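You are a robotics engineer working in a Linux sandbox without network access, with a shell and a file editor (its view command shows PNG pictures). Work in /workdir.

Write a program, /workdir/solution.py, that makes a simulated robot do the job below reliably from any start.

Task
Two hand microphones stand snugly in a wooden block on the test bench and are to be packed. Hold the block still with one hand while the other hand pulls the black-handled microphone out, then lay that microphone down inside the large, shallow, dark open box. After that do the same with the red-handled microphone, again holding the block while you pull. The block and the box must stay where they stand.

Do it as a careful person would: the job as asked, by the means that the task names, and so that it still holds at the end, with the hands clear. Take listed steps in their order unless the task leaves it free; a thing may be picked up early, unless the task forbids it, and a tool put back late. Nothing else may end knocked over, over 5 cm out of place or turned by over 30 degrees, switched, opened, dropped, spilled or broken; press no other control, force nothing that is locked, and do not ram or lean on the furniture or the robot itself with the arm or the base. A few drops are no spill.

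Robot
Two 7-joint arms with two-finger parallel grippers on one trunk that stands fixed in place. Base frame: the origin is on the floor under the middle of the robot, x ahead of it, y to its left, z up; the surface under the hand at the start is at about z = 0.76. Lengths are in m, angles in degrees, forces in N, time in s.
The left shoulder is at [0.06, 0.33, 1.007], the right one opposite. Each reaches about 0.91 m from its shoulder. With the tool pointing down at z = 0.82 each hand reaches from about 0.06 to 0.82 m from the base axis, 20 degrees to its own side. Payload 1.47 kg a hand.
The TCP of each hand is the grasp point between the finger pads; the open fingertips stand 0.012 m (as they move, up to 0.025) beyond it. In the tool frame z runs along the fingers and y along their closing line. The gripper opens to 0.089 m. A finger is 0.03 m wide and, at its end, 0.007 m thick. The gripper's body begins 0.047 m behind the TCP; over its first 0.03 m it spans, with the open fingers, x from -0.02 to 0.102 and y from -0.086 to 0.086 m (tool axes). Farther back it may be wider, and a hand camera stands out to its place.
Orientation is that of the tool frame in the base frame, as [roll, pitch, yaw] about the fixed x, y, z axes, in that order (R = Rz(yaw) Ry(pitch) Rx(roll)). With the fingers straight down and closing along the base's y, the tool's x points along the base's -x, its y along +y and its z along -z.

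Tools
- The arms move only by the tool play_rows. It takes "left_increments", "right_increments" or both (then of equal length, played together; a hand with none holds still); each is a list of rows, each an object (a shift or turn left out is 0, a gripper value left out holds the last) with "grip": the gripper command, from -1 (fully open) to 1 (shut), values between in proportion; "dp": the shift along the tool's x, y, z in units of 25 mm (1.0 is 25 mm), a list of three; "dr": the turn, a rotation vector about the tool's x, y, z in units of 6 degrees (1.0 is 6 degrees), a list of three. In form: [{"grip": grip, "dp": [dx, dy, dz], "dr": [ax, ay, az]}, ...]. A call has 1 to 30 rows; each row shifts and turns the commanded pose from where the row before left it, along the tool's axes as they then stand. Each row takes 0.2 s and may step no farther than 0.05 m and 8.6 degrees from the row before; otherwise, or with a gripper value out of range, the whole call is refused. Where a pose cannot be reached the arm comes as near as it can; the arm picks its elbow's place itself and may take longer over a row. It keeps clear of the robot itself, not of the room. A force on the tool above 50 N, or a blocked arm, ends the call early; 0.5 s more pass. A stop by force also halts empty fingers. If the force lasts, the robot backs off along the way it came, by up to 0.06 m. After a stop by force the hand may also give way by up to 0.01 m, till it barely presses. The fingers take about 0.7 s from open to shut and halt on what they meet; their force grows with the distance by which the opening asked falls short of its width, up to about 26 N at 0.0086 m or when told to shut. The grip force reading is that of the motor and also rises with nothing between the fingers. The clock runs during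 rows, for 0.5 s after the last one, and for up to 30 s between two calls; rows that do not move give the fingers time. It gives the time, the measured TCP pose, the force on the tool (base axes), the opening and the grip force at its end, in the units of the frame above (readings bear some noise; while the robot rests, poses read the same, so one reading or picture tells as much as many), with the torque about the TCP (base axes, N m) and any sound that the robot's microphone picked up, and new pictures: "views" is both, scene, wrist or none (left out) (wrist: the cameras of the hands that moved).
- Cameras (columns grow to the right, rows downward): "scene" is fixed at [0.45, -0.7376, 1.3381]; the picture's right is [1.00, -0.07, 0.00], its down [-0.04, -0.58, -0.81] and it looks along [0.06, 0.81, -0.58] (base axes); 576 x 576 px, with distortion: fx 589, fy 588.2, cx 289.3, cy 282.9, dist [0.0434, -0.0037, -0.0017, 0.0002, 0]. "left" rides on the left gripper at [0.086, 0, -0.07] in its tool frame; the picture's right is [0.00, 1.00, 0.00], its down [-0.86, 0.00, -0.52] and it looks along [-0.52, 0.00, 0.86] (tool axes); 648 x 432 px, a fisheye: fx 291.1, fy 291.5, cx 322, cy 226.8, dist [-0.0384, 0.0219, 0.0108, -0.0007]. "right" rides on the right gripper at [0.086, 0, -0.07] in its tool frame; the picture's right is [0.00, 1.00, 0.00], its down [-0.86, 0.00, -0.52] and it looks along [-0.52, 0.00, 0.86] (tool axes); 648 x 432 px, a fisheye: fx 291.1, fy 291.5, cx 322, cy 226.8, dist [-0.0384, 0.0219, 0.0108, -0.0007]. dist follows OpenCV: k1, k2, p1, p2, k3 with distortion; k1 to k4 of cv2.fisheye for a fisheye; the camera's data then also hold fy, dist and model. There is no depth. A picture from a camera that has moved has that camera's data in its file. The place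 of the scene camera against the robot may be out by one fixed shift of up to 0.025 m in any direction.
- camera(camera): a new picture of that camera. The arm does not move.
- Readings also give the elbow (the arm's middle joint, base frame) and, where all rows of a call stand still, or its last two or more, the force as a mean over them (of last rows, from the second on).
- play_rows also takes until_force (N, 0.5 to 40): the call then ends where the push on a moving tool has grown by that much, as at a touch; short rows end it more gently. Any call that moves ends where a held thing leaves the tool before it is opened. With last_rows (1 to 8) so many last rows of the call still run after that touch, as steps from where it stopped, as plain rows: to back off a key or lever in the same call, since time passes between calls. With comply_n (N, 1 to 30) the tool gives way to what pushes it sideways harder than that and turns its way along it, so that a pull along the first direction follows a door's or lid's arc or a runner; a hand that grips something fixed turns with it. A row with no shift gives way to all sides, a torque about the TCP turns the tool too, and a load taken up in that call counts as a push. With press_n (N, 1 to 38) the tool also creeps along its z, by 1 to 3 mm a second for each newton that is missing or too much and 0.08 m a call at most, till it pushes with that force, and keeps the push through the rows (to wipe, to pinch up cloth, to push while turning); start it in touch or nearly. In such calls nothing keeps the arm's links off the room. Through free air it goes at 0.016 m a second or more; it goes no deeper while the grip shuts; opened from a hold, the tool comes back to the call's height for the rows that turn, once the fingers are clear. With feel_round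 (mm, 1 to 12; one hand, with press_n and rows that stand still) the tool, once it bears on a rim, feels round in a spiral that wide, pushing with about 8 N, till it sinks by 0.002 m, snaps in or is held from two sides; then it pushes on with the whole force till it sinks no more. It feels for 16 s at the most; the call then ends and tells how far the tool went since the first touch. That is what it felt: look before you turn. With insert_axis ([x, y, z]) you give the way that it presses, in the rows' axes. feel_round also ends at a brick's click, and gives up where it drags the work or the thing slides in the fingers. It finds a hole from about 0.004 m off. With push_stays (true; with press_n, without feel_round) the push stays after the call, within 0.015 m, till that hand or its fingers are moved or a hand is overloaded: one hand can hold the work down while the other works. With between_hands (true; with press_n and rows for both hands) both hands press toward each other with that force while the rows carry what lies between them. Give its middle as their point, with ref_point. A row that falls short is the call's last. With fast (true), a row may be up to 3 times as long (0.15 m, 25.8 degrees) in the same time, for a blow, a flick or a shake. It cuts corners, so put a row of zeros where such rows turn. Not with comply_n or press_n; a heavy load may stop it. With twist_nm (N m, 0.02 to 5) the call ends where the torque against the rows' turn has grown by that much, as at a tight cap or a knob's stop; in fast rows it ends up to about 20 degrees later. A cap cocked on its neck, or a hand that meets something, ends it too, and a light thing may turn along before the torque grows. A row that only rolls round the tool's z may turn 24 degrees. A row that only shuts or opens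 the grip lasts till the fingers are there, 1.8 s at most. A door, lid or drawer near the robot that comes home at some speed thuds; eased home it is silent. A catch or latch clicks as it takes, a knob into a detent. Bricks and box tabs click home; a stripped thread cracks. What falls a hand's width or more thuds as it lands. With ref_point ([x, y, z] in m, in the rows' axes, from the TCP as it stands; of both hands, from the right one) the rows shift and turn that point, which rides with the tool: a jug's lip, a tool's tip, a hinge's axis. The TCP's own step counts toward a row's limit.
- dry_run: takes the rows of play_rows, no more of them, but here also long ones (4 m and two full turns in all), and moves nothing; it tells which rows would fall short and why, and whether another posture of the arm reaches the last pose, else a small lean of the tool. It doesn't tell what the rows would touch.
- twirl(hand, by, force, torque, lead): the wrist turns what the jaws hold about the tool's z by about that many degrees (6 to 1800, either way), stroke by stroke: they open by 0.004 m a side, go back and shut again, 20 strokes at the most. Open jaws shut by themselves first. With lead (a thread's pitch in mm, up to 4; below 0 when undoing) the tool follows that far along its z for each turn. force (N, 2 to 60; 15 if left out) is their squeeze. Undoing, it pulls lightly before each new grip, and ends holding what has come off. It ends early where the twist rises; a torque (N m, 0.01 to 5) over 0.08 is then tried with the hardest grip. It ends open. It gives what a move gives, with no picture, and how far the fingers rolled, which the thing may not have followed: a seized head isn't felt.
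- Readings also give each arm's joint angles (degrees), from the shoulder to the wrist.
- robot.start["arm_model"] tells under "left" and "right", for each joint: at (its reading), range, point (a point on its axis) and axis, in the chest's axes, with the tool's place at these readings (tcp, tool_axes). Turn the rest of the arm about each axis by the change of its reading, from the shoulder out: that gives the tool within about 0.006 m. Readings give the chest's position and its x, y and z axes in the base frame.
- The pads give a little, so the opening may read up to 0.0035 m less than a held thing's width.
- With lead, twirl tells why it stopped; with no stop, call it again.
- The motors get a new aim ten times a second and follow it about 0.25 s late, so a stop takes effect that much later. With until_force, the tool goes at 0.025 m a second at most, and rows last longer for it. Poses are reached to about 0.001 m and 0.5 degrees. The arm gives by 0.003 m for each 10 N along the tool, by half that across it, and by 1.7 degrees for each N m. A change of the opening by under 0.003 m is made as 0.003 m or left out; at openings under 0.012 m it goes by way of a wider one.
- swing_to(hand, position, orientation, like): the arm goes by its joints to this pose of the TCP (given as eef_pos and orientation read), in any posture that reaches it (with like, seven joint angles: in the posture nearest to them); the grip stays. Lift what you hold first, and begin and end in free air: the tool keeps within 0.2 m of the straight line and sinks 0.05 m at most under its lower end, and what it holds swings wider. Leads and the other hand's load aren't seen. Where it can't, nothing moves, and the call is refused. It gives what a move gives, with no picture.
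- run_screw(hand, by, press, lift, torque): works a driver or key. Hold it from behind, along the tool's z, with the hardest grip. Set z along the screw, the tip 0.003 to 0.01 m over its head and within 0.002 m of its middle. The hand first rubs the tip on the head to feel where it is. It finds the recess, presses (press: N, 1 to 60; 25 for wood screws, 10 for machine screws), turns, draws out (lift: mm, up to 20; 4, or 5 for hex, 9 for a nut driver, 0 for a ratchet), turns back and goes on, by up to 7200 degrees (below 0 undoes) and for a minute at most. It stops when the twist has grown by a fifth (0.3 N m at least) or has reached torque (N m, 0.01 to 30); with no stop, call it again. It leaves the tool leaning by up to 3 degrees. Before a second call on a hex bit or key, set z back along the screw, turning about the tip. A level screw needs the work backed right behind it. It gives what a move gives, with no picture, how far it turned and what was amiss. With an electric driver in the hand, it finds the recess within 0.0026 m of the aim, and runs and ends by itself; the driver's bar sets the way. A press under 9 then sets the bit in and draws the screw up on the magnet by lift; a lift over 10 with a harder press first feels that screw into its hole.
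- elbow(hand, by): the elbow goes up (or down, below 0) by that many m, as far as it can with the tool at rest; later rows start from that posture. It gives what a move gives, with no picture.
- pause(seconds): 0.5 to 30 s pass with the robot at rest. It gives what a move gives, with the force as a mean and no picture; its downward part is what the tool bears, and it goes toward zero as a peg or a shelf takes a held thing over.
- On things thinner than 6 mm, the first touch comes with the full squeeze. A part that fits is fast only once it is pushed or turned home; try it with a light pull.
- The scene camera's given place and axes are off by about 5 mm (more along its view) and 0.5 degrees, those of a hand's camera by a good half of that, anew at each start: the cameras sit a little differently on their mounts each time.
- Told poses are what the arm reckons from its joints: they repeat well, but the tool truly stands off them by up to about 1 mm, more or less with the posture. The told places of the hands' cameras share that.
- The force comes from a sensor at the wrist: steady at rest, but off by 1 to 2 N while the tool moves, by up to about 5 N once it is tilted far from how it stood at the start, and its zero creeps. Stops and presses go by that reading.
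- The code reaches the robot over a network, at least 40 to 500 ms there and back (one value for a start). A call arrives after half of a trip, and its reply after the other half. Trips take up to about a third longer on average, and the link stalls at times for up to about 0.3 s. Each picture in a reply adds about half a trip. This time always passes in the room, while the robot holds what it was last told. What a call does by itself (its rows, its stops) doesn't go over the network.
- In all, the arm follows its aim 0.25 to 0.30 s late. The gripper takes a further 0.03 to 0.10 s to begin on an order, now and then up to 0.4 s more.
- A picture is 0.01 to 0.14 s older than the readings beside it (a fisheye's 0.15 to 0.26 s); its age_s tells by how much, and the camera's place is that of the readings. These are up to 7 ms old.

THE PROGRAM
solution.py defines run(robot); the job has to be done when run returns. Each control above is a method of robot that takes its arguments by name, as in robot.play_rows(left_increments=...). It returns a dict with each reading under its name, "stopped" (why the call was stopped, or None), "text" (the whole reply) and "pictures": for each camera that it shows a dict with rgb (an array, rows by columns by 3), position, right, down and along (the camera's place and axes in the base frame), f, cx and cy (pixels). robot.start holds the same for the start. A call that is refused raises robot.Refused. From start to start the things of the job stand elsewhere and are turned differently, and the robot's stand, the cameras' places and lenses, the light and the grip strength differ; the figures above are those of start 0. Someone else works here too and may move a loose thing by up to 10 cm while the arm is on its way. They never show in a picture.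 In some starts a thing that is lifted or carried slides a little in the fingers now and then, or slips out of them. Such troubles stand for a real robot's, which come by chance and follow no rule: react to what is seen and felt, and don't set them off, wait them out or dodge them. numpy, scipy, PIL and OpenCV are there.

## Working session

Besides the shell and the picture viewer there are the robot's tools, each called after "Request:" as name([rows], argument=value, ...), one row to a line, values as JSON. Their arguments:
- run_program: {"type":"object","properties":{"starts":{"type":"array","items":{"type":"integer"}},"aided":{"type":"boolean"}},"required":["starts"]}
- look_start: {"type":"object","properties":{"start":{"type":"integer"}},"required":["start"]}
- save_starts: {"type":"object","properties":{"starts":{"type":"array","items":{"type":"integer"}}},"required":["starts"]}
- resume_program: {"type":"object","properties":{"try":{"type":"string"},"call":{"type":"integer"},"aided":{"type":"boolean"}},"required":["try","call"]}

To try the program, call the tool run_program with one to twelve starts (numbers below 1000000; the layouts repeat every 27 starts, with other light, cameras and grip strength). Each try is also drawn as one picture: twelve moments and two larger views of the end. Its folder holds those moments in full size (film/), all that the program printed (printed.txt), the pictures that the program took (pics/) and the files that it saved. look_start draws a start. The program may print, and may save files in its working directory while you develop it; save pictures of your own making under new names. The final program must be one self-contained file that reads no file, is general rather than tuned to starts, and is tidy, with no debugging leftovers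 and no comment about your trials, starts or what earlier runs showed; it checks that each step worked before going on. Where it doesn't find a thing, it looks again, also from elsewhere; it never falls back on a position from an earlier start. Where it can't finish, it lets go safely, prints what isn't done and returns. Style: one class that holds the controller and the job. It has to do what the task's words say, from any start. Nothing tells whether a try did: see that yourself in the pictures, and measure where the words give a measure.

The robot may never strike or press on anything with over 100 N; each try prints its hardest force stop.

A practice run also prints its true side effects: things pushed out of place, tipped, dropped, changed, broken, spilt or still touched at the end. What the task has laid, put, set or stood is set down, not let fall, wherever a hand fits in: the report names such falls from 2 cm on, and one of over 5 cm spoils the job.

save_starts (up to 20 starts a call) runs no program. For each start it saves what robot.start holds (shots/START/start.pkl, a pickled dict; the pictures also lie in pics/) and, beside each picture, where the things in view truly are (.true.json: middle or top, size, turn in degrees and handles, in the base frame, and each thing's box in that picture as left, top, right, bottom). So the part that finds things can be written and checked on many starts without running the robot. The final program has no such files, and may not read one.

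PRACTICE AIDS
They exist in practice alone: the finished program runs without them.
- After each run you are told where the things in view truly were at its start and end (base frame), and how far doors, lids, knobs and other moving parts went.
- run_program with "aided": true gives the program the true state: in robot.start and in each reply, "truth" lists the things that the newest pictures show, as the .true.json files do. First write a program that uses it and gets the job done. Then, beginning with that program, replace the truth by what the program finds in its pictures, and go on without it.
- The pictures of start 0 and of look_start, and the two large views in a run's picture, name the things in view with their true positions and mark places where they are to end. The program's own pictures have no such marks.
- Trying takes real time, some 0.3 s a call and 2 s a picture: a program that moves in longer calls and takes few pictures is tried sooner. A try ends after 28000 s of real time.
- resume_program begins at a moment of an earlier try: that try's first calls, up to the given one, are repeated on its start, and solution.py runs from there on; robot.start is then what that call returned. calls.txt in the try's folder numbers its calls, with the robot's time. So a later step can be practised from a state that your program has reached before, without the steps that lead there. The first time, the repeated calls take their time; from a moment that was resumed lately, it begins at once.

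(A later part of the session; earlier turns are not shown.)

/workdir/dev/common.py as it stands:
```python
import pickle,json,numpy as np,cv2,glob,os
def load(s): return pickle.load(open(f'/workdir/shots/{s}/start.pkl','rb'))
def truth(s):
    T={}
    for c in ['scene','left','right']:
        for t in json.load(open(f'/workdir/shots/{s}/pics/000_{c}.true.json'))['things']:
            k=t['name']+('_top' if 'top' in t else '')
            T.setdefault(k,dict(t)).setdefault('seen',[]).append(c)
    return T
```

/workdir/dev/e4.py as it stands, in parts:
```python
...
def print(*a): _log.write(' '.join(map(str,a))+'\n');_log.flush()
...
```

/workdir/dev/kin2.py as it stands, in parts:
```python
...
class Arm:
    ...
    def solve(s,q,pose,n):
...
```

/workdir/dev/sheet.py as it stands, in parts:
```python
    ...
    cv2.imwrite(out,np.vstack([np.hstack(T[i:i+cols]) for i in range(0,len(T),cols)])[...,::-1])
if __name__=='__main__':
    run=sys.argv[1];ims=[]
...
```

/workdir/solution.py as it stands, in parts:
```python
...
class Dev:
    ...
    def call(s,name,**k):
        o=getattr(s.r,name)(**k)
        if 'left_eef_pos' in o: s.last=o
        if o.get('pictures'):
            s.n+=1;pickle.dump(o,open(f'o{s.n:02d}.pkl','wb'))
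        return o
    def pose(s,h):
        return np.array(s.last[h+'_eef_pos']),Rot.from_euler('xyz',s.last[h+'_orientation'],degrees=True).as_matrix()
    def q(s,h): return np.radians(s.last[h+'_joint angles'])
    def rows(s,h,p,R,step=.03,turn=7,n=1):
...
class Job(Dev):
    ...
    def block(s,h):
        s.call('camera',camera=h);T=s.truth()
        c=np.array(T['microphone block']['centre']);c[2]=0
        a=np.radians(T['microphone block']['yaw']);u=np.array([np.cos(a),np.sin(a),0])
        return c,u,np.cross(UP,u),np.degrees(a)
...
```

```bash
cd /workdir; python3 - <<'EOF'
import sys;sys.path.insert(0,'dev')
from common import *
from collections import defaultdict
D=defaultdict(list)
for s in range(27):
    for k,t in truth(s).items(): D[k].append(t)
for k,v in D.items():
    c=np.array([t.get('centre',t.get('top')) for t in v])
    print(k,len(v),c.min(0),c.max(0),v[0].get('size'))
print(truth(0)['black hand microphone'] if 'black hand microphone' in truth(0) else [k for k in truth(0)])
for s in range(27):
    T=truth(s);print(s,T['microphone block']['centre'][:2],T['flat gift box']['centre'][:2],T['flat gift box']['yaw'],np.round(load(s)['pictures']['scene']['position'],2))
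EOF
grep -hE '^[0-9]+ -?[0-9]+ ' runs/007*/log.txt | cut -c1-60
```

```text
microphone block 27 [0.785 0.035 0.79 ] [0.856 0.177 0.79 ] [0.12, 0.07, 0.06]
black hand microphone 27 [0.777 0.064 0.857] [0.848 0.206 0.857] [0.047, 0.047, 0.17]
flat gift box_top 27 [ 0.342 -0.31   0.763] [ 0.586 -0.004  0.763] [0.28, 0.205]
red hand microphone 27 [0.793 0.006 0.857] [0.863 0.148 0.857] [0.047, 0.047, 0.17]
flat gift box 27 [ 0.342 -0.31   0.778] [ 0.586 -0.004  0.778] [0.292, 0.217, 0.036]
blue AA cell 22 [ 0.652 -0.31   0.767] [ 0.723 -0.168  0.767] [0.014, 0.05, 0.014]
clear adapter pack 20 [ 0.594 -0.417  0.768] [ 0.665 -0.276  0.768] [0.07, 0.13, 0.016]
sponge 19 [ 0.513 -0.463  0.776] [ 0.583 -0.357  0.776] None
orange AA cell 19 [ 0.679 -0.375  0.767] [ 0.75  -0.233  0.767] [0.014, 0.05, 0.014]
green AA cell 18 [ 0.711 -0.265  0.767] [ 0.781 -0.124  0.767] [0.014, 0.05, 0.014]
white AA cell 17 [ 0.714 -0.325  0.767] [ 0.785 -0.184  0.767] [0.014, 0.05, 0.014]
cell test button 11 [ 0.782 -0.201  0.785] [ 0.818 -0.095  0.785] None
cell tester cradle spring contact 7 [ 0.798 -0.168  0.79 ] [ 0.833 -0.061  0.79 ] None
cell tester 6 [ 0.806 -0.163  0.776] [ 0.806 -0.092  0.776] [0.075, 0.085, 0.033]
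insulating tape 6 [ 0.778 -0.325  0.769] [ 0.778 -0.255  0.769] [0.062, 0.062, 0.019]
stubby screwdriver 1 [ 0.728 -0.361  0.776] [ 0.728 -0.361  0.776] [0.095, 0.036, 0.033]
{'name': 'black hand microphone', 'centre': [0.777, 0.135, 0.857], 'size': [0.047, 0.047, 0.17], 'yaw': -75.0, 'tilt': 0, 'foot_top_z': [0.772, 0.942], 'box': [442, 156, 475, 230], 'seen': ['scene', 'left', 'right']}
0 [0.785, 0.106] [0.466, -0.19] -138.0 [ 0.45 -0.74  1.34]
1 [0.785, 0.106] [0.452, -0.158] -123.0 [-0.01 -1.13  1.92]
2 [0.82, 0.071] [0.567, -0.102] 42.0 [ 0.4  -0.55  1.44]
3 [0.785, 0.035] [0.544, -0.15] 52.0 [ 0.12 -0.77  1.7 ]
4 [0.82, 0.071] [0.552, -0.115] -129.0 [ 0.34 -0.89  1.59]
5 [0.785, 0.106] [0.521, -0.074] 54.0 [1.16 0.35 1.36]
6 [0.785, 0.035] [0.441, -0.279] 50.0 [ 0.29 -0.7   1.48]
7 [0.785, 0.177] [0.479, -0.085] 44.0 [ 0.39 -0.54  1.45]
8 [0.82, 0.071] [0.573, -0.112] -151.0 [ 0.37 -0.55  1.48]
9 [0.785, 0.106] [0.468, -0.164] -132.0 [ 0.3  -0.57  1.48]
10 [0.785, 0.036] [0.521, -0.159] 49.0 [ 0.33 -0.52  1.52]
11 [0.82, 0.071] [0.523, -0.181] 43.0 [1.35 0.54 1.62]
12 [0.82, 0.071] [0.564, -0.105] 44.0 [ 0.32 -0.39  1.55]
13 [0.82, 0.142] [0.586, -0.044] 51.0 [ 0.29 -0.76  1.64]
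14 [0.785, 0.035] [0.482, -0.182] 38.0 [ 0.24 -0.54  1.51]
15 [0.82, 0.071] [0.586, -0.085] -119.0 [ 0.28 -0.51  1.43]
16 [0.82, 0.071] [0.499, -0.16] -129.0 [ 0.39 -0.46  1.6 ]
17 [0.82, 0.071] [0.403, -0.31] -143.0 [ 0.12 -0.78  1.91]
18 [0.785, 0.106] [0.425, -0.18] 28.0 [ 0.14 -0.63  1.9 ]
19 [0.785, 0.106] [0.565, -0.004] -133.0 [1.09 0.46 1.29]
20 [0.785, 0.106] [0.364, -0.279] 40.0 [ 0.13 -0.73  1.4 ]
21 [0.785, 0.106] [0.578, -0.025] 57.0 [ 0.39 -0.57  1.34]
22 [0.785, 0.177] [0.342, -0.153] 44.0 [1.35 0.6  1.56]
23 [0.785, 0.177] [0.463, -0.067] -123.0 [1.35 0.55 1.63]
24 [0.856, 0.106] [0.538, -0.16] -145.0 [ 0.06 -0.85  1.58]
25 [0.856, 0.106] [0.421, -0.254] -41.0 [1.42 0.58 1.53]
26 [0.785, 0.106] [0.446, -0.158] 134.0 [1.55 0.75 1.86]
88 0 0.249 every row is in reach
88 0 0.278 every row is in reach
120 -10 0.019 every row is in reach
94 0 0.035 every row is in reach
177 0 0.131 every row is in reach
173 0 0.106 every row is in reach
91 0 0.083 every row is in reach
92 0 0.115 every row is in reach
114 0 0.03 every row is in reach
111 0 0.102 every row is in reach
117 0 0.13 every row is in reach
115 0 0.151 every row is in reach
102 0 0.208 every row is in reach
102 0 0.266 every row is in reach
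117 0 0.075 every row is in reach
115 0 0.151 every row is in reach
```

```bash
cd /workdir; mkdir -p src; cat > src/head.py <<'EOF'
"""Packs two hand microphones from their wooden block into the shallow box.

Lengths are in metres, in the robot's base frame. A pose is a pair (position,
axes), with the tool's x, y and z axes as the columns of the second.
"""
import cv2
import numpy as np
from scipy.spatial.transform import Rotation

UP = np.array([0.0, 0.0, 1.0])
OTHER = {"left": "right", "right": "left", "black": "red", "red": "black"}

# The things of the job.
BENCH = 0.76
BLOCK = np.array([0.12, 0.07, 0.06])
BOX = np.array([0.292, 0.217, 0.036])
BOX_WALL, BOX_FLOOR = 0.006, 0.003
SEAT = {"black": -0.03, "red": 0.03}  # along the block, from its middle
MIC_LENGTH, HEAD_RADIUS = 0.17, 0.0235
STANDING, LYING = 0.097, 0.02  # height of a microphone's middle over its support
LYING_RISE = 4.5  # degrees: the head lies higher than the tail

# The hands.
FULL_OPENING = 0.089
GRASP_ALONG, GRASP_DEPTH = 0.009, 0.012  # up from the middle; beyond the TCP
GRASP_PITCH = 25
TRAVEL_HEIGHT = 1.04
LEAST_EASE = 0.02
HAND_BALLS = np.array([  # centre in the tool frame, radius
    [0.0, 0.0, 0.0, 0.03], [0.0, 0.03, -0.06, 0.035], [0.0, -0.03, -0.06, 0.035],
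    [0.086, 0.0, -0.07, 0.03], [0.0, 0.0, -0.13, 0.06], [0.0, 0.0, -0.22, 0.06]])


def unit(vector):
    return vector / np.linalg.norm(vector, axis=-1, keepdims=True)


def turn(rotation_vector):
    return Rotation.from_rotvec(rotation_vector).as_matrix()


def turn_between(a, b):
    return Rotation.from_matrix(b @ a.T).as_rotvec()


def level(yaw):
    """The level unit vector (or vectors) at a yaw in radians."""
    return np.stack([np.cos(yaw), np.sin(yaw), np.zeros_like(yaw)], -1)


def tool_axes(along, ahead, pitch):
    """Tool axes that grasp a rod running along `along`, reaching in along `ahead`."""
    c, s = np.cos(np.radians(pitch)), np.sin(np.radians(pitch))
    x, z = c * along + s * ahead, c * ahead - s * along
    return np.column_stack([x, np.cross(z, x), z])


def shifted(pose, shift):
    return pose[0] + shift, pose[1]


def backed(pose, distance, height=None):
    """The pose drawn back along its fingers, and brought to a height if one is given."""
    position = pose[0] - distance * pose[1][:, 2]
    if height is not None:
        position[2] = height
    return position, pose[1]


def waypoints(path, step=0.02, angle=5):
    """Evenly spaced poses along a path of poses, without its first."""
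    poses = []
    for (p, r), (q, s) in zip(path, path[1:]):
        rotation = turn_between(r, s)
        count = int(np.ceil(max(np.linalg.norm(q - p) / step, np.degrees(np.linalg.norm(rotation)) / angle, 1)))
        poses += [(p + t * (q - p), turn(t * rotation) @ r) for t in np.arange(1, count + 1) / count]
    return poses


def grip_for(opening):
    return float(np.clip(1 - 2 * opening / FULL_OPENING, -1, 1))


def forward(arm, joints):
    """Tool positions, tool axes, joint places and Jacobians for rows of joint angles."""
    axes, shift = np.eye(3)[None], np.zeros((len(joints), 3))
    places, spins = [], []
    for i, (point, axis) in enumerate(zip(arm["point"], unit(arm["axis"]))):
        places.append(axes @ point + shift)
        axes = axes @ turn((joints[:, i, None] - np.radians(arm["at"][i])) * axis)
        spins.append(axes @ axis)
        shift = places[-1] - axes @ point
    tcp, places, spins = axes @ arm["tcp"] + shift, np.stack(places, 1), np.stack(spins, 1)
    jacobian = np.concatenate([np.cross(spins, tcp[:, None] - places), 0.2 * spins], 2)
    return tcp, axes @ arm["tool_axes"].T, places, jacobian.transpose(0, 2, 1)


def reach(arm, joints, pose, steps=3):
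    """Moves postures to a pose by the least joint motion, as the arm does.

    Also gives each posture's ease: how far it is from a stretched or locked arm,
    from the joints' ends and from the bench. It is 0 where the pose is missed.
    """
    low, high = np.radians(arm["range"]).T
    for step in range(steps + 1):
        tcp, axes, places, jacobian = forward(arm, joints)
        spin = Rotation.from_matrix(pose[1] @ axes.transpose(0, 2, 1)).as_rotvec()
        error = np.hstack([pose[0] - tcp, 0.2 * spin])
        miss = np.linalg.norm(error, axis=1)
        if step < steps:
            back = jacobian.transpose(0, 2, 1)
            damping = (1e-5 + 0.05 * miss ** 2)[:, None, None] * np.eye(6)
            change = (back @ np.linalg.solve(jacobian @ back + damping, error[..., None]))[..., 0]
            change /= np.maximum(1, np.abs(change).max(1, keepdims=True) / 0.3)
            joints = np.clip(joints + change, low, high)
    ease = np.minimum.reduce([np.linalg.svd(jacobian, compute_uv=False)[:, -1],
                              0.2 * np.minimum(joints - low, high - joints).min(1),
                              places[:, 3:5, 2].min(1) - BENCH - 0.1])
    return joints, np.where(miss < 1e-3, ease, 0)


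def follow(arm, joints, path):
    """The postures at the end of a path, and the least ease that each had on the way."""
    ease = np.ones(len(joints))
    for pose in waypoints(path):
        joints, now = reach(arm, joints, pose)
        ease = np.minimum(ease, now)
    return joints, ease
EOF
cat > src/job.py <<'EOF'


class Packer:
    """The controller of both arms, and the job."""

    def __init__(self, robot):
        self.robot = robot
        self.state = robot.start
        chest = np.array(robot.start["chest position"])
        self.arms = {}
        for hand in ("left", "right"):
            arm = {key: np.array(value) for key, value in robot.start["arm_model"][hand].items()}
            self.arms[hand] = dict(arm, point=arm["point"] + chest, tcp=arm["tcp"] + chest)
        self.block = self.box = None  # x, y, yaw
        self.standing = ["black", "red"]
        self.lying = {}  # colour: x, y, yaw

    # ------------------------------------------------------------------ moving

    def call(self, control, **arguments):
        reply = getattr(self.robot, control)(**arguments)
        if "left_eef_pos" in reply:
            self.state = reply
        return reply

    def pose(self, hand):
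        axes = Rotation.from_euler("xyz", self.state[hand + "_orientation"], degrees=True).as_matrix()
        return np.array(self.state[hand + "_eef_pos"]), axes

    def joints(self, hand):
        return np.radians([self.state[hand + "_joint angles"]])

    def play(self, hand, rows, **options):
        """Plays rows, and tells why they were stopped, if they were."""
        for first in range(0, len(rows), 30):
            reply = self.call("play_rows", **{hand + "_increments": rows[first:first + 30]}, **options)
            if reply["stopped"]:
                return reply["stopped"]
        return None

    def rows(self, hand, path, step):
        poses = [self.pose(hand)] + waypoints([self.pose(hand), *path], step)
        return [{"dp": (r.T @ (q - p) / 0.025).tolist(), "dr": (np.degrees(r.T @ turn_between(r, s)) / 6).tolist()}
                for (p, r), (q, s) in zip(poses, poses[1:])]

    def move(self, hand, *path, step=0.025, **options):
        """Moves the tool in straight lines through the poses, and checks that it arrived."""
        stopped = self.play(hand, self.rows(hand, path, step), **options)
        if stopped:
            raise RuntimeError(stopped)
        if np.linalg.norm(self.pose(hand)[0] - path[-1][0]) > 0.006:
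            raise RuntimeError(f"the {hand} hand fell short of its goal")

    def touch(self, hand, depth, force):
        """Lowers the tool gently by at most that depth, till it meets something."""
        goal = shifted(self.pose(hand), -depth * UP)
        stopped = self.play(hand, self.rows(hand, [goal], 0.003), until_force=force)
        if not stopped or "force" not in stopped:
            raise RuntimeError(stopped or f"the {hand} hand met nothing under it")

    def grip(self, hand, opening):
        self.play(hand, [{"grip": grip_for(opening)}])
        return self.state[hand + "_opening"]

    def postures(self, hand, path, endings=()):
        """Postures to begin a path in, the best first, with their ease over the path and its best ending."""
        arm, now = self.arms[hand], self.joints(hand)
        seeds = np.random.default_rng(0).uniform(*np.radians(arm["range"]).T * 0.8, (200, 7))
        joints, ease = reach(arm, np.vstack([now, seeds]), path[0], 40)
        for t in np.linspace(0.1, 0.9, 9):
            tcp, axes, places, _ = forward(arm, now + t * (joints - now))
            lowest = (tcp[:, 2, None] + axes[:, 2] @ HAND_BALLS[:, :3].T - HAND_BALLS[:, 3]).min(1)
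            ease[np.minimum(lowest, places[:, 3:5, 2].min(1) - 0.05) < BENCH + 0.19] = 0
        joints = joints[ease > LEAST_EASE]
        if not len(joints):
            return []
        last, ease = follow(arm, joints, path)
        if endings:
            ease = np.minimum(ease, np.max([follow(arm, last, [path[-1], *end])[1] for end in endings], 0))
        merit = np.minimum(ease, 0.06) - 0.004 * np.linalg.norm(joints - now, axis=1)
        return [joints[i] for i in np.argsort(-merit) if ease[i] > LEAST_EASE]

    def swing(self, hand, pose, postures):
        """Swings the arm through free air to a pose, in the first of the postures that it can take."""
        orientation = Rotation.from_matrix(pose[1]).as_euler("xyz", degrees=True).tolist()
        for posture in postures[:20]:
            try:
                reply = self.call("swing_to", hand=hand, position=pose[0].tolist(), orientation=orientation,
                                  like=np.degrees(posture).tolist())
            except self.robot.Refused:
                continue
            if reply["stopped"]:
                raise RuntimeError(reply["stopped"])
            return
        raise RuntimeError(f"the {hand} arm finds no way to its next place")

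    def rise(self, hand):
        """Brings the tool to travelling height, drawing it towards its shoulder if it must."""
        pose, arm = self.pose(hand), self.arms[hand]
        if pose[0][2] > TRAVEL_HEIGHT - 0.05:
            return
        inward = unit((arm["point"][0] - pose[0]) * [1, 1, 0])
        goals = [shifted(pose, (TRAVEL_HEIGHT - 0.02 - pose[0][2]) * UP + by * inward) for by in (0, 0.05, 0.1)]
        self.move(hand, max(goals, key=lambda goal: min(follow(arm, self.joints(hand), [pose, goal])[1][0], 0.04)))

    def park(self, hand):
        """Takes the hand out of the other's way, to its own side."""
        side = 1 if hand == "left" else -1
        pose = np.array([0.42, 0.5 * side, 1.08]), tool_axes(UP, level(0.0), 50)
        if np.linalg.norm(self.pose(hand)[0] - pose[0]) > 0.02:
            self.rise(hand)
            self.swing(hand, pose, self.postures(hand, [pose]))

    def clears_block(self, path):
        """Whether a hand with a microphone in it keeps off the block and what stands in it."""
        axis = tool_axes(UP, level(0.0), GRASP_PITCH)[2]
        mic = [[*(GRASP_DEPTH * UP + along * axis), radius] for along, radius in ((-0.085, 0.013), (0.055, 0.025))]
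        balls = np.vstack([HAND_BALLS, mic])
        top = STANDING + MIC_LENGTH / 2 if self.standing else BLOCK[2]
        for position, axes in waypoints(path):
            local = (position + balls[:, :3] @ axes.T - [*self.block[:2], BENCH]) @ turn(self.block[2] * UP)
            gaps = np.linalg.norm(np.maximum(np.abs(local) - [*BLOCK[:2] / 2, top], 0), axis=1)
            if (gaps < balls[:, 3]).any():
                return False
        return True

    # ------------------------------------------------------------------ pulling

    def pull_poses(self, colour, way):
        """The holding hand's path to the block, and the pulling hand's path to the microphone and out."""
        holder, clamps, skew = way
        side = 1 if holder == "left" else -1
        middle, along = np.array([*self.block[:2], BENCH]), level(self.block[2])
        away = np.cross(UP, along)
        away *= np.sign(away @ middle)
        inward = side * np.cross(away, UP)
        if clamps:
            hold = middle - 0.055 * inward + 0.045 * UP, tool_axes(UP, inward, 20)
            near = shifted(backed(hold, 0.06), 0.02 * UP)
        else:
            axes = tool_axes(UP, turn(-side * np.radians(20) * UP) @ away, 25)
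            corner = middle - 0.046 * inward - 0.026 * away + BLOCK[2] * UP
            hold = corner + axes @ [0.015, 0, -0.0245], axes
            near = shifted(backed(hold, 0.08), 0.02 * UP)
        ahead = turn(side * np.radians(skew) * UP) @ away
        handle = middle + SEAT[colour] * along + (STANDING + GRASP_ALONG) * UP
        grasp = backed((handle, tool_axes(UP, ahead, GRASP_PITCH)), GRASP_DEPTH)
        lifted = shifted(grasp, 0.065 * UP)
        return ([backed(hold, 0.12, TRAVEL_HEIGHT), near, hold],
                [backed(grasp, 0.14, TRAVEL_HEIGHT), backed(grasp, 0.07), grasp, lifted, shifted(lifted, -0.08 * ahead)])

    def get_ready(self, colour):
        """Chooses which hand holds the block and how, and brings both hands before it."""
        ways = [(holder, True, skew) for holder in ("left", "right") for skew in (0, 10)]
        ways += [(holder, False, 60) for holder in ("right", "left")]
        for way in ways:
            holder, puller = way[0], OTHER[way[0]]
            holding, pulling = self.pull_poses(colour, way)
            holds = self.postures(holder, holding)
            pulls = holds and self.postures(puller, pulling, self.lay_paths(pulling[-1], colour))
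            if pulls:
                self.swing(holder, holding[0], holds)
                self.swing(puller, pulling[0], pulls)
                return way
        raise RuntimeError("the block is out of the hands' reach")

    def hold_block(self, colour, way):
        holder, clamps, _ = way
        self.move(holder, self.pull_poses(colour, way)[0][1])
        self.check_block(holder, OTHER[holder])
        hold = self.pull_poses(colour, way)[0][2]
        if clamps:
            self.move(holder, backed(hold, 0.05))
            self.move(holder, hold, until_force=6)
            if abs(self.grip(holder, 0) - BLOCK[1]) > 0.006:
                raise RuntimeError("the block is not between the fingers")
        else:
            self.grip(holder, 0)
            self.move(holder, shifted(hold, 0.012 * UP))
            self.touch(holder, 0.022, 4)
            self.play(holder, [{}] * 8, press_n=12, comply_n=3, push_stays=True, insert_axis=(-hold[1][2]).tolist())
            if np.linalg.norm(self.pose(holder)[0] - hold[0]) > 0.01:
                raise RuntimeError("the fingers did not come to rest on the block")

    def leave_block(self, way):
        holder, clamps, _ = way
        if clamps:
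            self.grip(holder, FULL_OPENING)
        else:
            self.play(holder, self.rows(holder, [shifted(self.pose(holder), 0.03 * UP)], 0.01))
        self.move(holder, backed(self.pose(holder), 0.08))
        self.grip(holder, FULL_OPENING)
        self.rise(holder)

    def pull(self, colour):
        """Pulls a microphone out while the other hand holds the block, and tells how that was held."""
        way = self.get_ready(colour)
        hand = OTHER[way[0]]
        self.check_block("left", "right")
        self.hold_block(colour, way)
        self.move(hand, self.pull_poses(colour, way)[1][1])
        self.check_block(hand)
        _, near, grasp, lifted, clear = self.pull_poses(colour, way)[1]
        self.grip(hand, 0.047)
        self.move(hand, near)
        self.move(hand, grasp, until_force=8)
        self.grip(hand, 0)
        self.check_held(hand)
        self.move(hand, lifted, step=0.008)
        self.check_held(hand)
        self.standing.remove(colour)
        self.move(hand, clear, step=0.02)
        return way

    def check_held(self, hand):
        if not 0.02 < self.state[hand + "_opening"] < 0.05:
            raise RuntimeError(f"no microphone is in the {hand} hand")

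    # ------------------------------------------------------------------ laying

    def lay_paths(self, start, colour):
        """Ways from a pose to the microphone's place in the box: over it, and down in it."""
        middle, along = np.array([*self.box[:2], BENCH + BOX_FLOOR + LYING]), level(self.box[2])
        across = np.cross(UP, along)
        side = np.sign(across @ middle)
        if OTHER[colour] in self.lying:
            side = -np.sign(across[:2] @ (self.lying[OTHER[colour]][:2] - middle[:2]))
        paths = []
        for lean in (0, -10, 10, -20, 20):
            for head in (along, -along):
                axes = turn(np.radians(lean) * head) @ tool_axes(head, -UP, GRASP_PITCH - LYING_RISE)
                down = backed((middle + 0.04 * side * across + GRASP_ALONG * head, axes), GRASP_DEPTH)
                path = [shifted(down, 0.1 * UP), down]
                if self.clears_block([start, *path]):
                    paths.append(path)
        return paths

    def best_lay_path(self, hand, colour):
        start, best = self.pose(hand), (0, None)
        for path in self.lay_paths(start, colour):
            ease = follow(self.arms[hand], self.joints(hand), [start, *path])[1][0]
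            lean = abs(path[0][1][2, 1])
            merit = min(ease, 0.05) + 0.1 - 0.05 * lean - 0.01 * np.linalg.norm(turn_between(start[1], path[0][1]))
            if ease > LEAST_EASE / 2 and merit > best[0]:
                best = merit, path
        if best[1] is None:
            raise RuntimeError("the box is out of the hand's reach")
        return best[1]

    def lay(self, hand, colour):
        self.move(hand, self.best_lay_path(hand, colour)[0], step=0.02)
        self.check_box(hand)
        over, down = self.best_lay_path(hand, colour)
        self.move(hand, over, shifted(down, 0.03 * UP), step=0.02)
        self.check_held(hand)
        self.touch(hand, 0.04, 2.5)
        self.grip(hand, 0.052)
        self.move(hand, over, step=0.02)
        self.grip(hand, FULL_OPENING)
        self.find_lying(colour, hand)
        self.rise(hand)

    def run(self):
        self.survey()
        for colour in ("black", "red"):
            way = self.pull(colour)
            holder, clamps, _ = way
            if holder == "right":
                self.leave_block(way)
                self.park(holder)
            self.lay(OTHER[holder], colour)
            if holder == "left":
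                self.leave_block(way)
EOF
cat > src/aided.py <<'EOF'


import pickle, time, traceback
_log = open('log.txt', 'w')
def log(*a): _log.write(' '.join(map(str, a)) + '\n'); _log.flush()
np.set_printoptions(precision=4, suppress=True, linewidth=200)
class Logged(Packer):
    n = 0; known = {}; prev = {}; hand_prev = {}
    def call(s, control, **k):
        t0 = time.process_time()
        try: o = Packer.call(s, control, **k)
        except s.robot.Refused as e:
            log('!!REFUSED', control, str(e)[:200]); raise
        h = k.get('hand') or k.get('camera') or ('left' if 'left_increments' in k else 'right')
        st = s.state
        who = '/'.join(f.name for f in traceback.extract_stack()[-6:-1] if f.name not in ('call', 'play', 'run', '<module>'))
        if h in OTHER and control != 'camera':
            log(f"t={st['time']} {control} {who} {h} p={st[h+'_eef_pos']} F={st[h+'_wrist_force']} T={st[h+'_wrist_torque']} w={st[h+'_opening']} q={st[h+'_joint angles']}", o['stopped'] or '')
            if control == 'swing_to': log('   like', np.round(k['like']), 'off', np.abs(np.array(k['like']) - st[h + '_joint angles']).max().round(1))
            for l in o['text'].split('\n'):
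                if not l.startswith(('left_', 'right_', 'chest', 'time', 'left joints', 'right joints', 'stopped')): log('    #', l[:200])
        if o.get('pictures'):
            s.n += 1; o['who'] = who; o['standing'] = list(s.standing); pickle.dump(o, open(f'o{s.n:02d}.pkl', 'wb'))
            log(f"t={o.get('time')} picture {s.n} {who} {h}")
        s.note(o)
        return o
    def note(s, o):
        for t in o.get('truth', []):
            n = t['name']
            if 'top' in t: continue
            s.known[n] = t
            v = np.r_[t['centre'], t.get('yaw', 0) / 1000]
            if 'hand mic' not in n:
                if n in s.prev and np.abs(v - s.prev[n]).max() > .004: log('!!MOVED', n, s.prev[n], v, 't', s.state['time'])
                s.prev[n] = v
                continue
            for h in ('left', 'right'):
                p, R = s.pose(h); l = R.T @ (np.array(t['centre']) - p)
                if .02 < s.state[h + '_opening'] < .045 and np.linalg.norm(l) < .07:
                    tilt = t['tilt'] - np.degrees(np.arccos((R @ [np.cos(.436), 0, -np.sin(.436)])[2]))
                    l = np.r_[l, tilt / 1000]
                    if n not in s.hand_prev: s.hand_prev[n] = l; log('   inhand', n[:5], l)
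                    elif np.abs(l - s.hand_prev[n]).max() > .004: log('!!SLID', n[:5], s.hand_prev[n], l, 't', s.state['time']); s.hand_prev[n] = l
    def true(s, name):
        t = s.known[name]; return np.array([*t['centre'][:2], np.radians(t['yaw'])])
class Aided(Logged):
    def survey(s):
        s.note(s.robot.start); s.n = -1
        s.block, s.box = s.true('microphone block'), s.true('flat gift box')
        s.n = 0; pickle.dump(s.robot.start, open('o00.pkl', 'wb'))
    def check_block(s, *hands):
        for h in hands: s.call('camera', camera=h)
        s.block, s.box = s.true('microphone block'), s.true('flat gift box')
    def check_box(s, h):
        s.call('camera', camera=h); s.call('camera', camera='scene'); s.box = s.true('flat gift box')
    def find_lying(s, colour, h):
        s.call('camera', camera=h); s.lying[colour] = s.true(colour + ' hand microphone')


def run(robot):
    job = Aided(robot)
    try: job.run()
    except Exception as e:
        log('!!FAILED', traceback.format_exc()); print('FAILED', e)
        job.call('pause', seconds=1)
        for c in ('scene', 'left', 'right'): job.call('camera', camera=c)
EOF
cat src/head.py src/job.py src/aided.py > solution.py
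cat > dev/fake.py <<'EOF'
"offline kinematic stand-in for the robot, to test planning"
import sys,os,time,importlib.util,numpy as np
sys.path.insert(0,'/workdir/dev')
from common import load,truth
from scipy.spatial.transform import Rotation
os.makedirs('/tmp/fake',exist_ok=True);os.chdir('/tmp/fake')
ns={};exec(open('/workdir/src/head.py').read()+open('/workdir/src/job.py').read(),ns);globals().update({k:v for k,v in ns.items() if not k.startswith('__')})
class Fake(Packer):
    def __init__(s,st,dblock=(0,0,0),dbox=(0,0,0)):
        class R: start=load(st);Refused=KeyError
        Packer.__init__(s,R);s.state=dict(s.state);T=truth(st)
        f=lambda n:np.array([*T[n]['centre'][:2],np.radians(T[n]['yaw'])])
        s.block,s.box=f('microphone block')+dblock,f('flat gift box')+dbox;s.out=[];s.low=1
    def set(s,h,q):
        p,R,P,_=forward(s.arms[h],q);s.state[h+'_eef_pos']=p[0];s.state[h+'_orientation']=Rotation.from_matrix(R[0]).as_euler('xyz',degrees=True);s.state[h+'_joint angles']=np.degrees(q[0])
    def move(s,h,*path,**k):
        q,e=follow(s.arms[h],s.joints(h),[s.pose(h),*path]);s.set(h,q);s.low=min(s.low,e[0])
        if e[0]<=0: raise RuntimeError('short '+sys._getframe(1).f_code.co_name)
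    def swing(s,h,pose,P):
        if not P: raise RuntimeError('no posture')
        s.out.append(h[0]+str(np.degrees(P[0]).round().astype(int).tolist()).replace(' ',''));s.set(h,P[0][None])
    def grip(s,h,w): return .07
    def touch(s,h,d,f): s.move(h,shifted(s.pose(h),-(d-.01)*UP))
    def play(s,*a,**k): pass
    def check_held(s,h): pass
    def survey(s): pass
    def check_block(s,*a): pass
    def check_box(s,*a): s.out.append('lean%d'%round(np.degrees(np.arcsin(s.pose(a[0])[1][2,1]))))
    def find_lying(s,c,h): s.lying[c]=s.pose(h)[0]
    def get_ready(s,c):
        w=Packer.get_ready(s,c);s.out.append(str(w).replace(' ',''));return w
if __name__=='__main__':
    for st in map(int,sys.argv[1:]):
        f=Fake(st);t=time.time()
        try:f.run()
        except RuntimeError as e:f.out.append('FAIL '+str(e))
        print(st,round(time.time()-t),'ease %.3f'%f.low,*f.out,flush=True)
EOF
export OMP_NUM_THREADS=1 OPENBLAS_NUM_THREADS=1; (python3 dev/fake.py 0 1 2 3 5 7 13 17 > /tmp/a.txt & python3 dev/fake.py 19 20 21 22 23 24 25 26 > /tmp/b.txt; wait); cat /tmp/a.txt /tmp/b.txt
```

```text
0 4 ease 0.061 l[4,42,-29,72,88,93,-112] r[-7,34,59,98,-111,42,99] ('left',True,0) lean0 l[4,42,-29,72,88,93,-112] r[-28,51,83,105,-122,52,90] ('left',True,0) lean0
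1 4 ease 0.057 l[134,-50,-126,76,35,62,-98] r[-7,34,59,98,-111,42,99] ('left',True,0) lean0 l[134,-50,-126,76,35,62,-98] r[-28,51,83,105,-122,52,90] ('left',True,0) lean0
2 4 ease 0.051 l[17,57,-58,62,113,103,-104] r[-100,-38,124,105,0,-9,34] ('left',True,0) lean0 l[17,57,-58,62,113,103,-104] r[-31,54,83,103,-124,49,86] ('left',True,0) lean0
3 4 ease 0.040 l[12,39,-29,77,89,86,-111] r[89,32,-61,117,11,-14,21] ('left',True,0) lean0 l[12,39,-29,77,89,86,-111] r[-35,28,70,111,-117,29,102] ('left',True,0) lean0
5 3 ease 0.044 l[134,-50,-126,76,35,62,-98] r[-90,-41,117,106,0,-7,40] ('left',True,0) lean0 l[134,-50,-126,76,35,62,-98] r[-95,-34,120,113,2,-12,31] ('left',True,0) lean0
7 3 ease 0.033 l[132,-54,-127,67,31,71,-97] r[84,45,-57,91,-22,3,63] ('left',True,0) lean0 l[132,-54,-127,67,31,71,-97] r[-95,-42,120,101,-6,-5,45] ('left',True,0) lean0
13 5 ease 0.028 l[1,57,-42,53,102,102,-105] r[63,36,-35,97,-1,-11,22] ('left',True,10) lean0 l[2,57,-45,53,104,103,-105] r[76,40,-53,99,-3,-7,37] ('left',True,0) lean0
17 4 ease 0.034 l[15,55,-52,62,109,100,-105] r[80,38,-56,105,-1,-9,35] ('left',True,0) lean0 l[17,57,-58,62,113,103,-104] r[-24,37,65,100,-116,34,95] ('left',True,0) lean0
19 4 ease 0.057 l[4,42,-29,72,88,93,-112] r[90,40,-63,106,-7,-7,46] ('left',True,0) lean0 l[4,42,-29,72,88,93,-112] r[85,34,-59,113,6,-12,27] ('left',True,0) lean0
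20 4 ease 0.050 l[-21,39,11,73,66,78,-109] r[-90,-41,117,106,0,-7,40] ('left',True,0) lean0 l[-21,39,11,73,66,78,-109] r[-20,34,66,103,-114,38,98] ('left',True,0) lean0
21 4 ease 0.057 l[-10,39,-6,73,75,84,-111] r[-90,-41,117,106,0,-7,40] ('left',True,0) lean0 l[-10,39,-6,73,75,84,-111] r[-95,-34,120,113,2,-12,31] ('left',True,0) lean0
22 4 ease 0.034 l[-13,45,-14,64,78,94,-110] r[88,49,-61,92,3,2,43] ('left',True,0) lean0 l[-13,45,-14,64,78,94,-110] r[-6,41,62,93,-113,45,95] ('left',True,0) lean0
23 3 ease 0.036 l[132,-54,-127,67,31,71,-97] r[-92,-48,120,92,0,2,46] ('left',True,0) lean10 l[132,-54,-127,67,31,71,-97] r[-13,53,78,95,-122,57,89] ('left',True,0) lean0
24 3 ease 0.052 r[-100,-77,84,97,134,59,-68] l[30,24,-38,99,95,52,-106] ('right',False,60) r[-107,-66,41,142,77,91,-81] lean-10 r[-100,-77,84,97,134,59,-68] l[46,34,-54,95,105,54,-102] ('right',False,60) r[-107,-66,41,142,77,91,-81] lean0
25 3 ease 0.017 r[-100,-77,84,97,134,59,-68] l[-25,23,30,99,75,32,-105] ('right',False,60) r[-107,-66,41,142,76,91,-81] lean0 r[-100,-77,84,97,134,59,-68] l[29,26,-29,94,95,44,-104] ('right',False,60) r[-107,-66,41,142,76,91,-81] lean0
26 3 ease 0.046 l[-10,39,-6,73,75,84,-111] r[90,40,-64,106,-9,-7,48] ('left',True,0) lean0 l[-10,39,-6,73,75,84,-111] r[-95,-34,120,113,2,-12,31] ('left',True,0) lean0
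```

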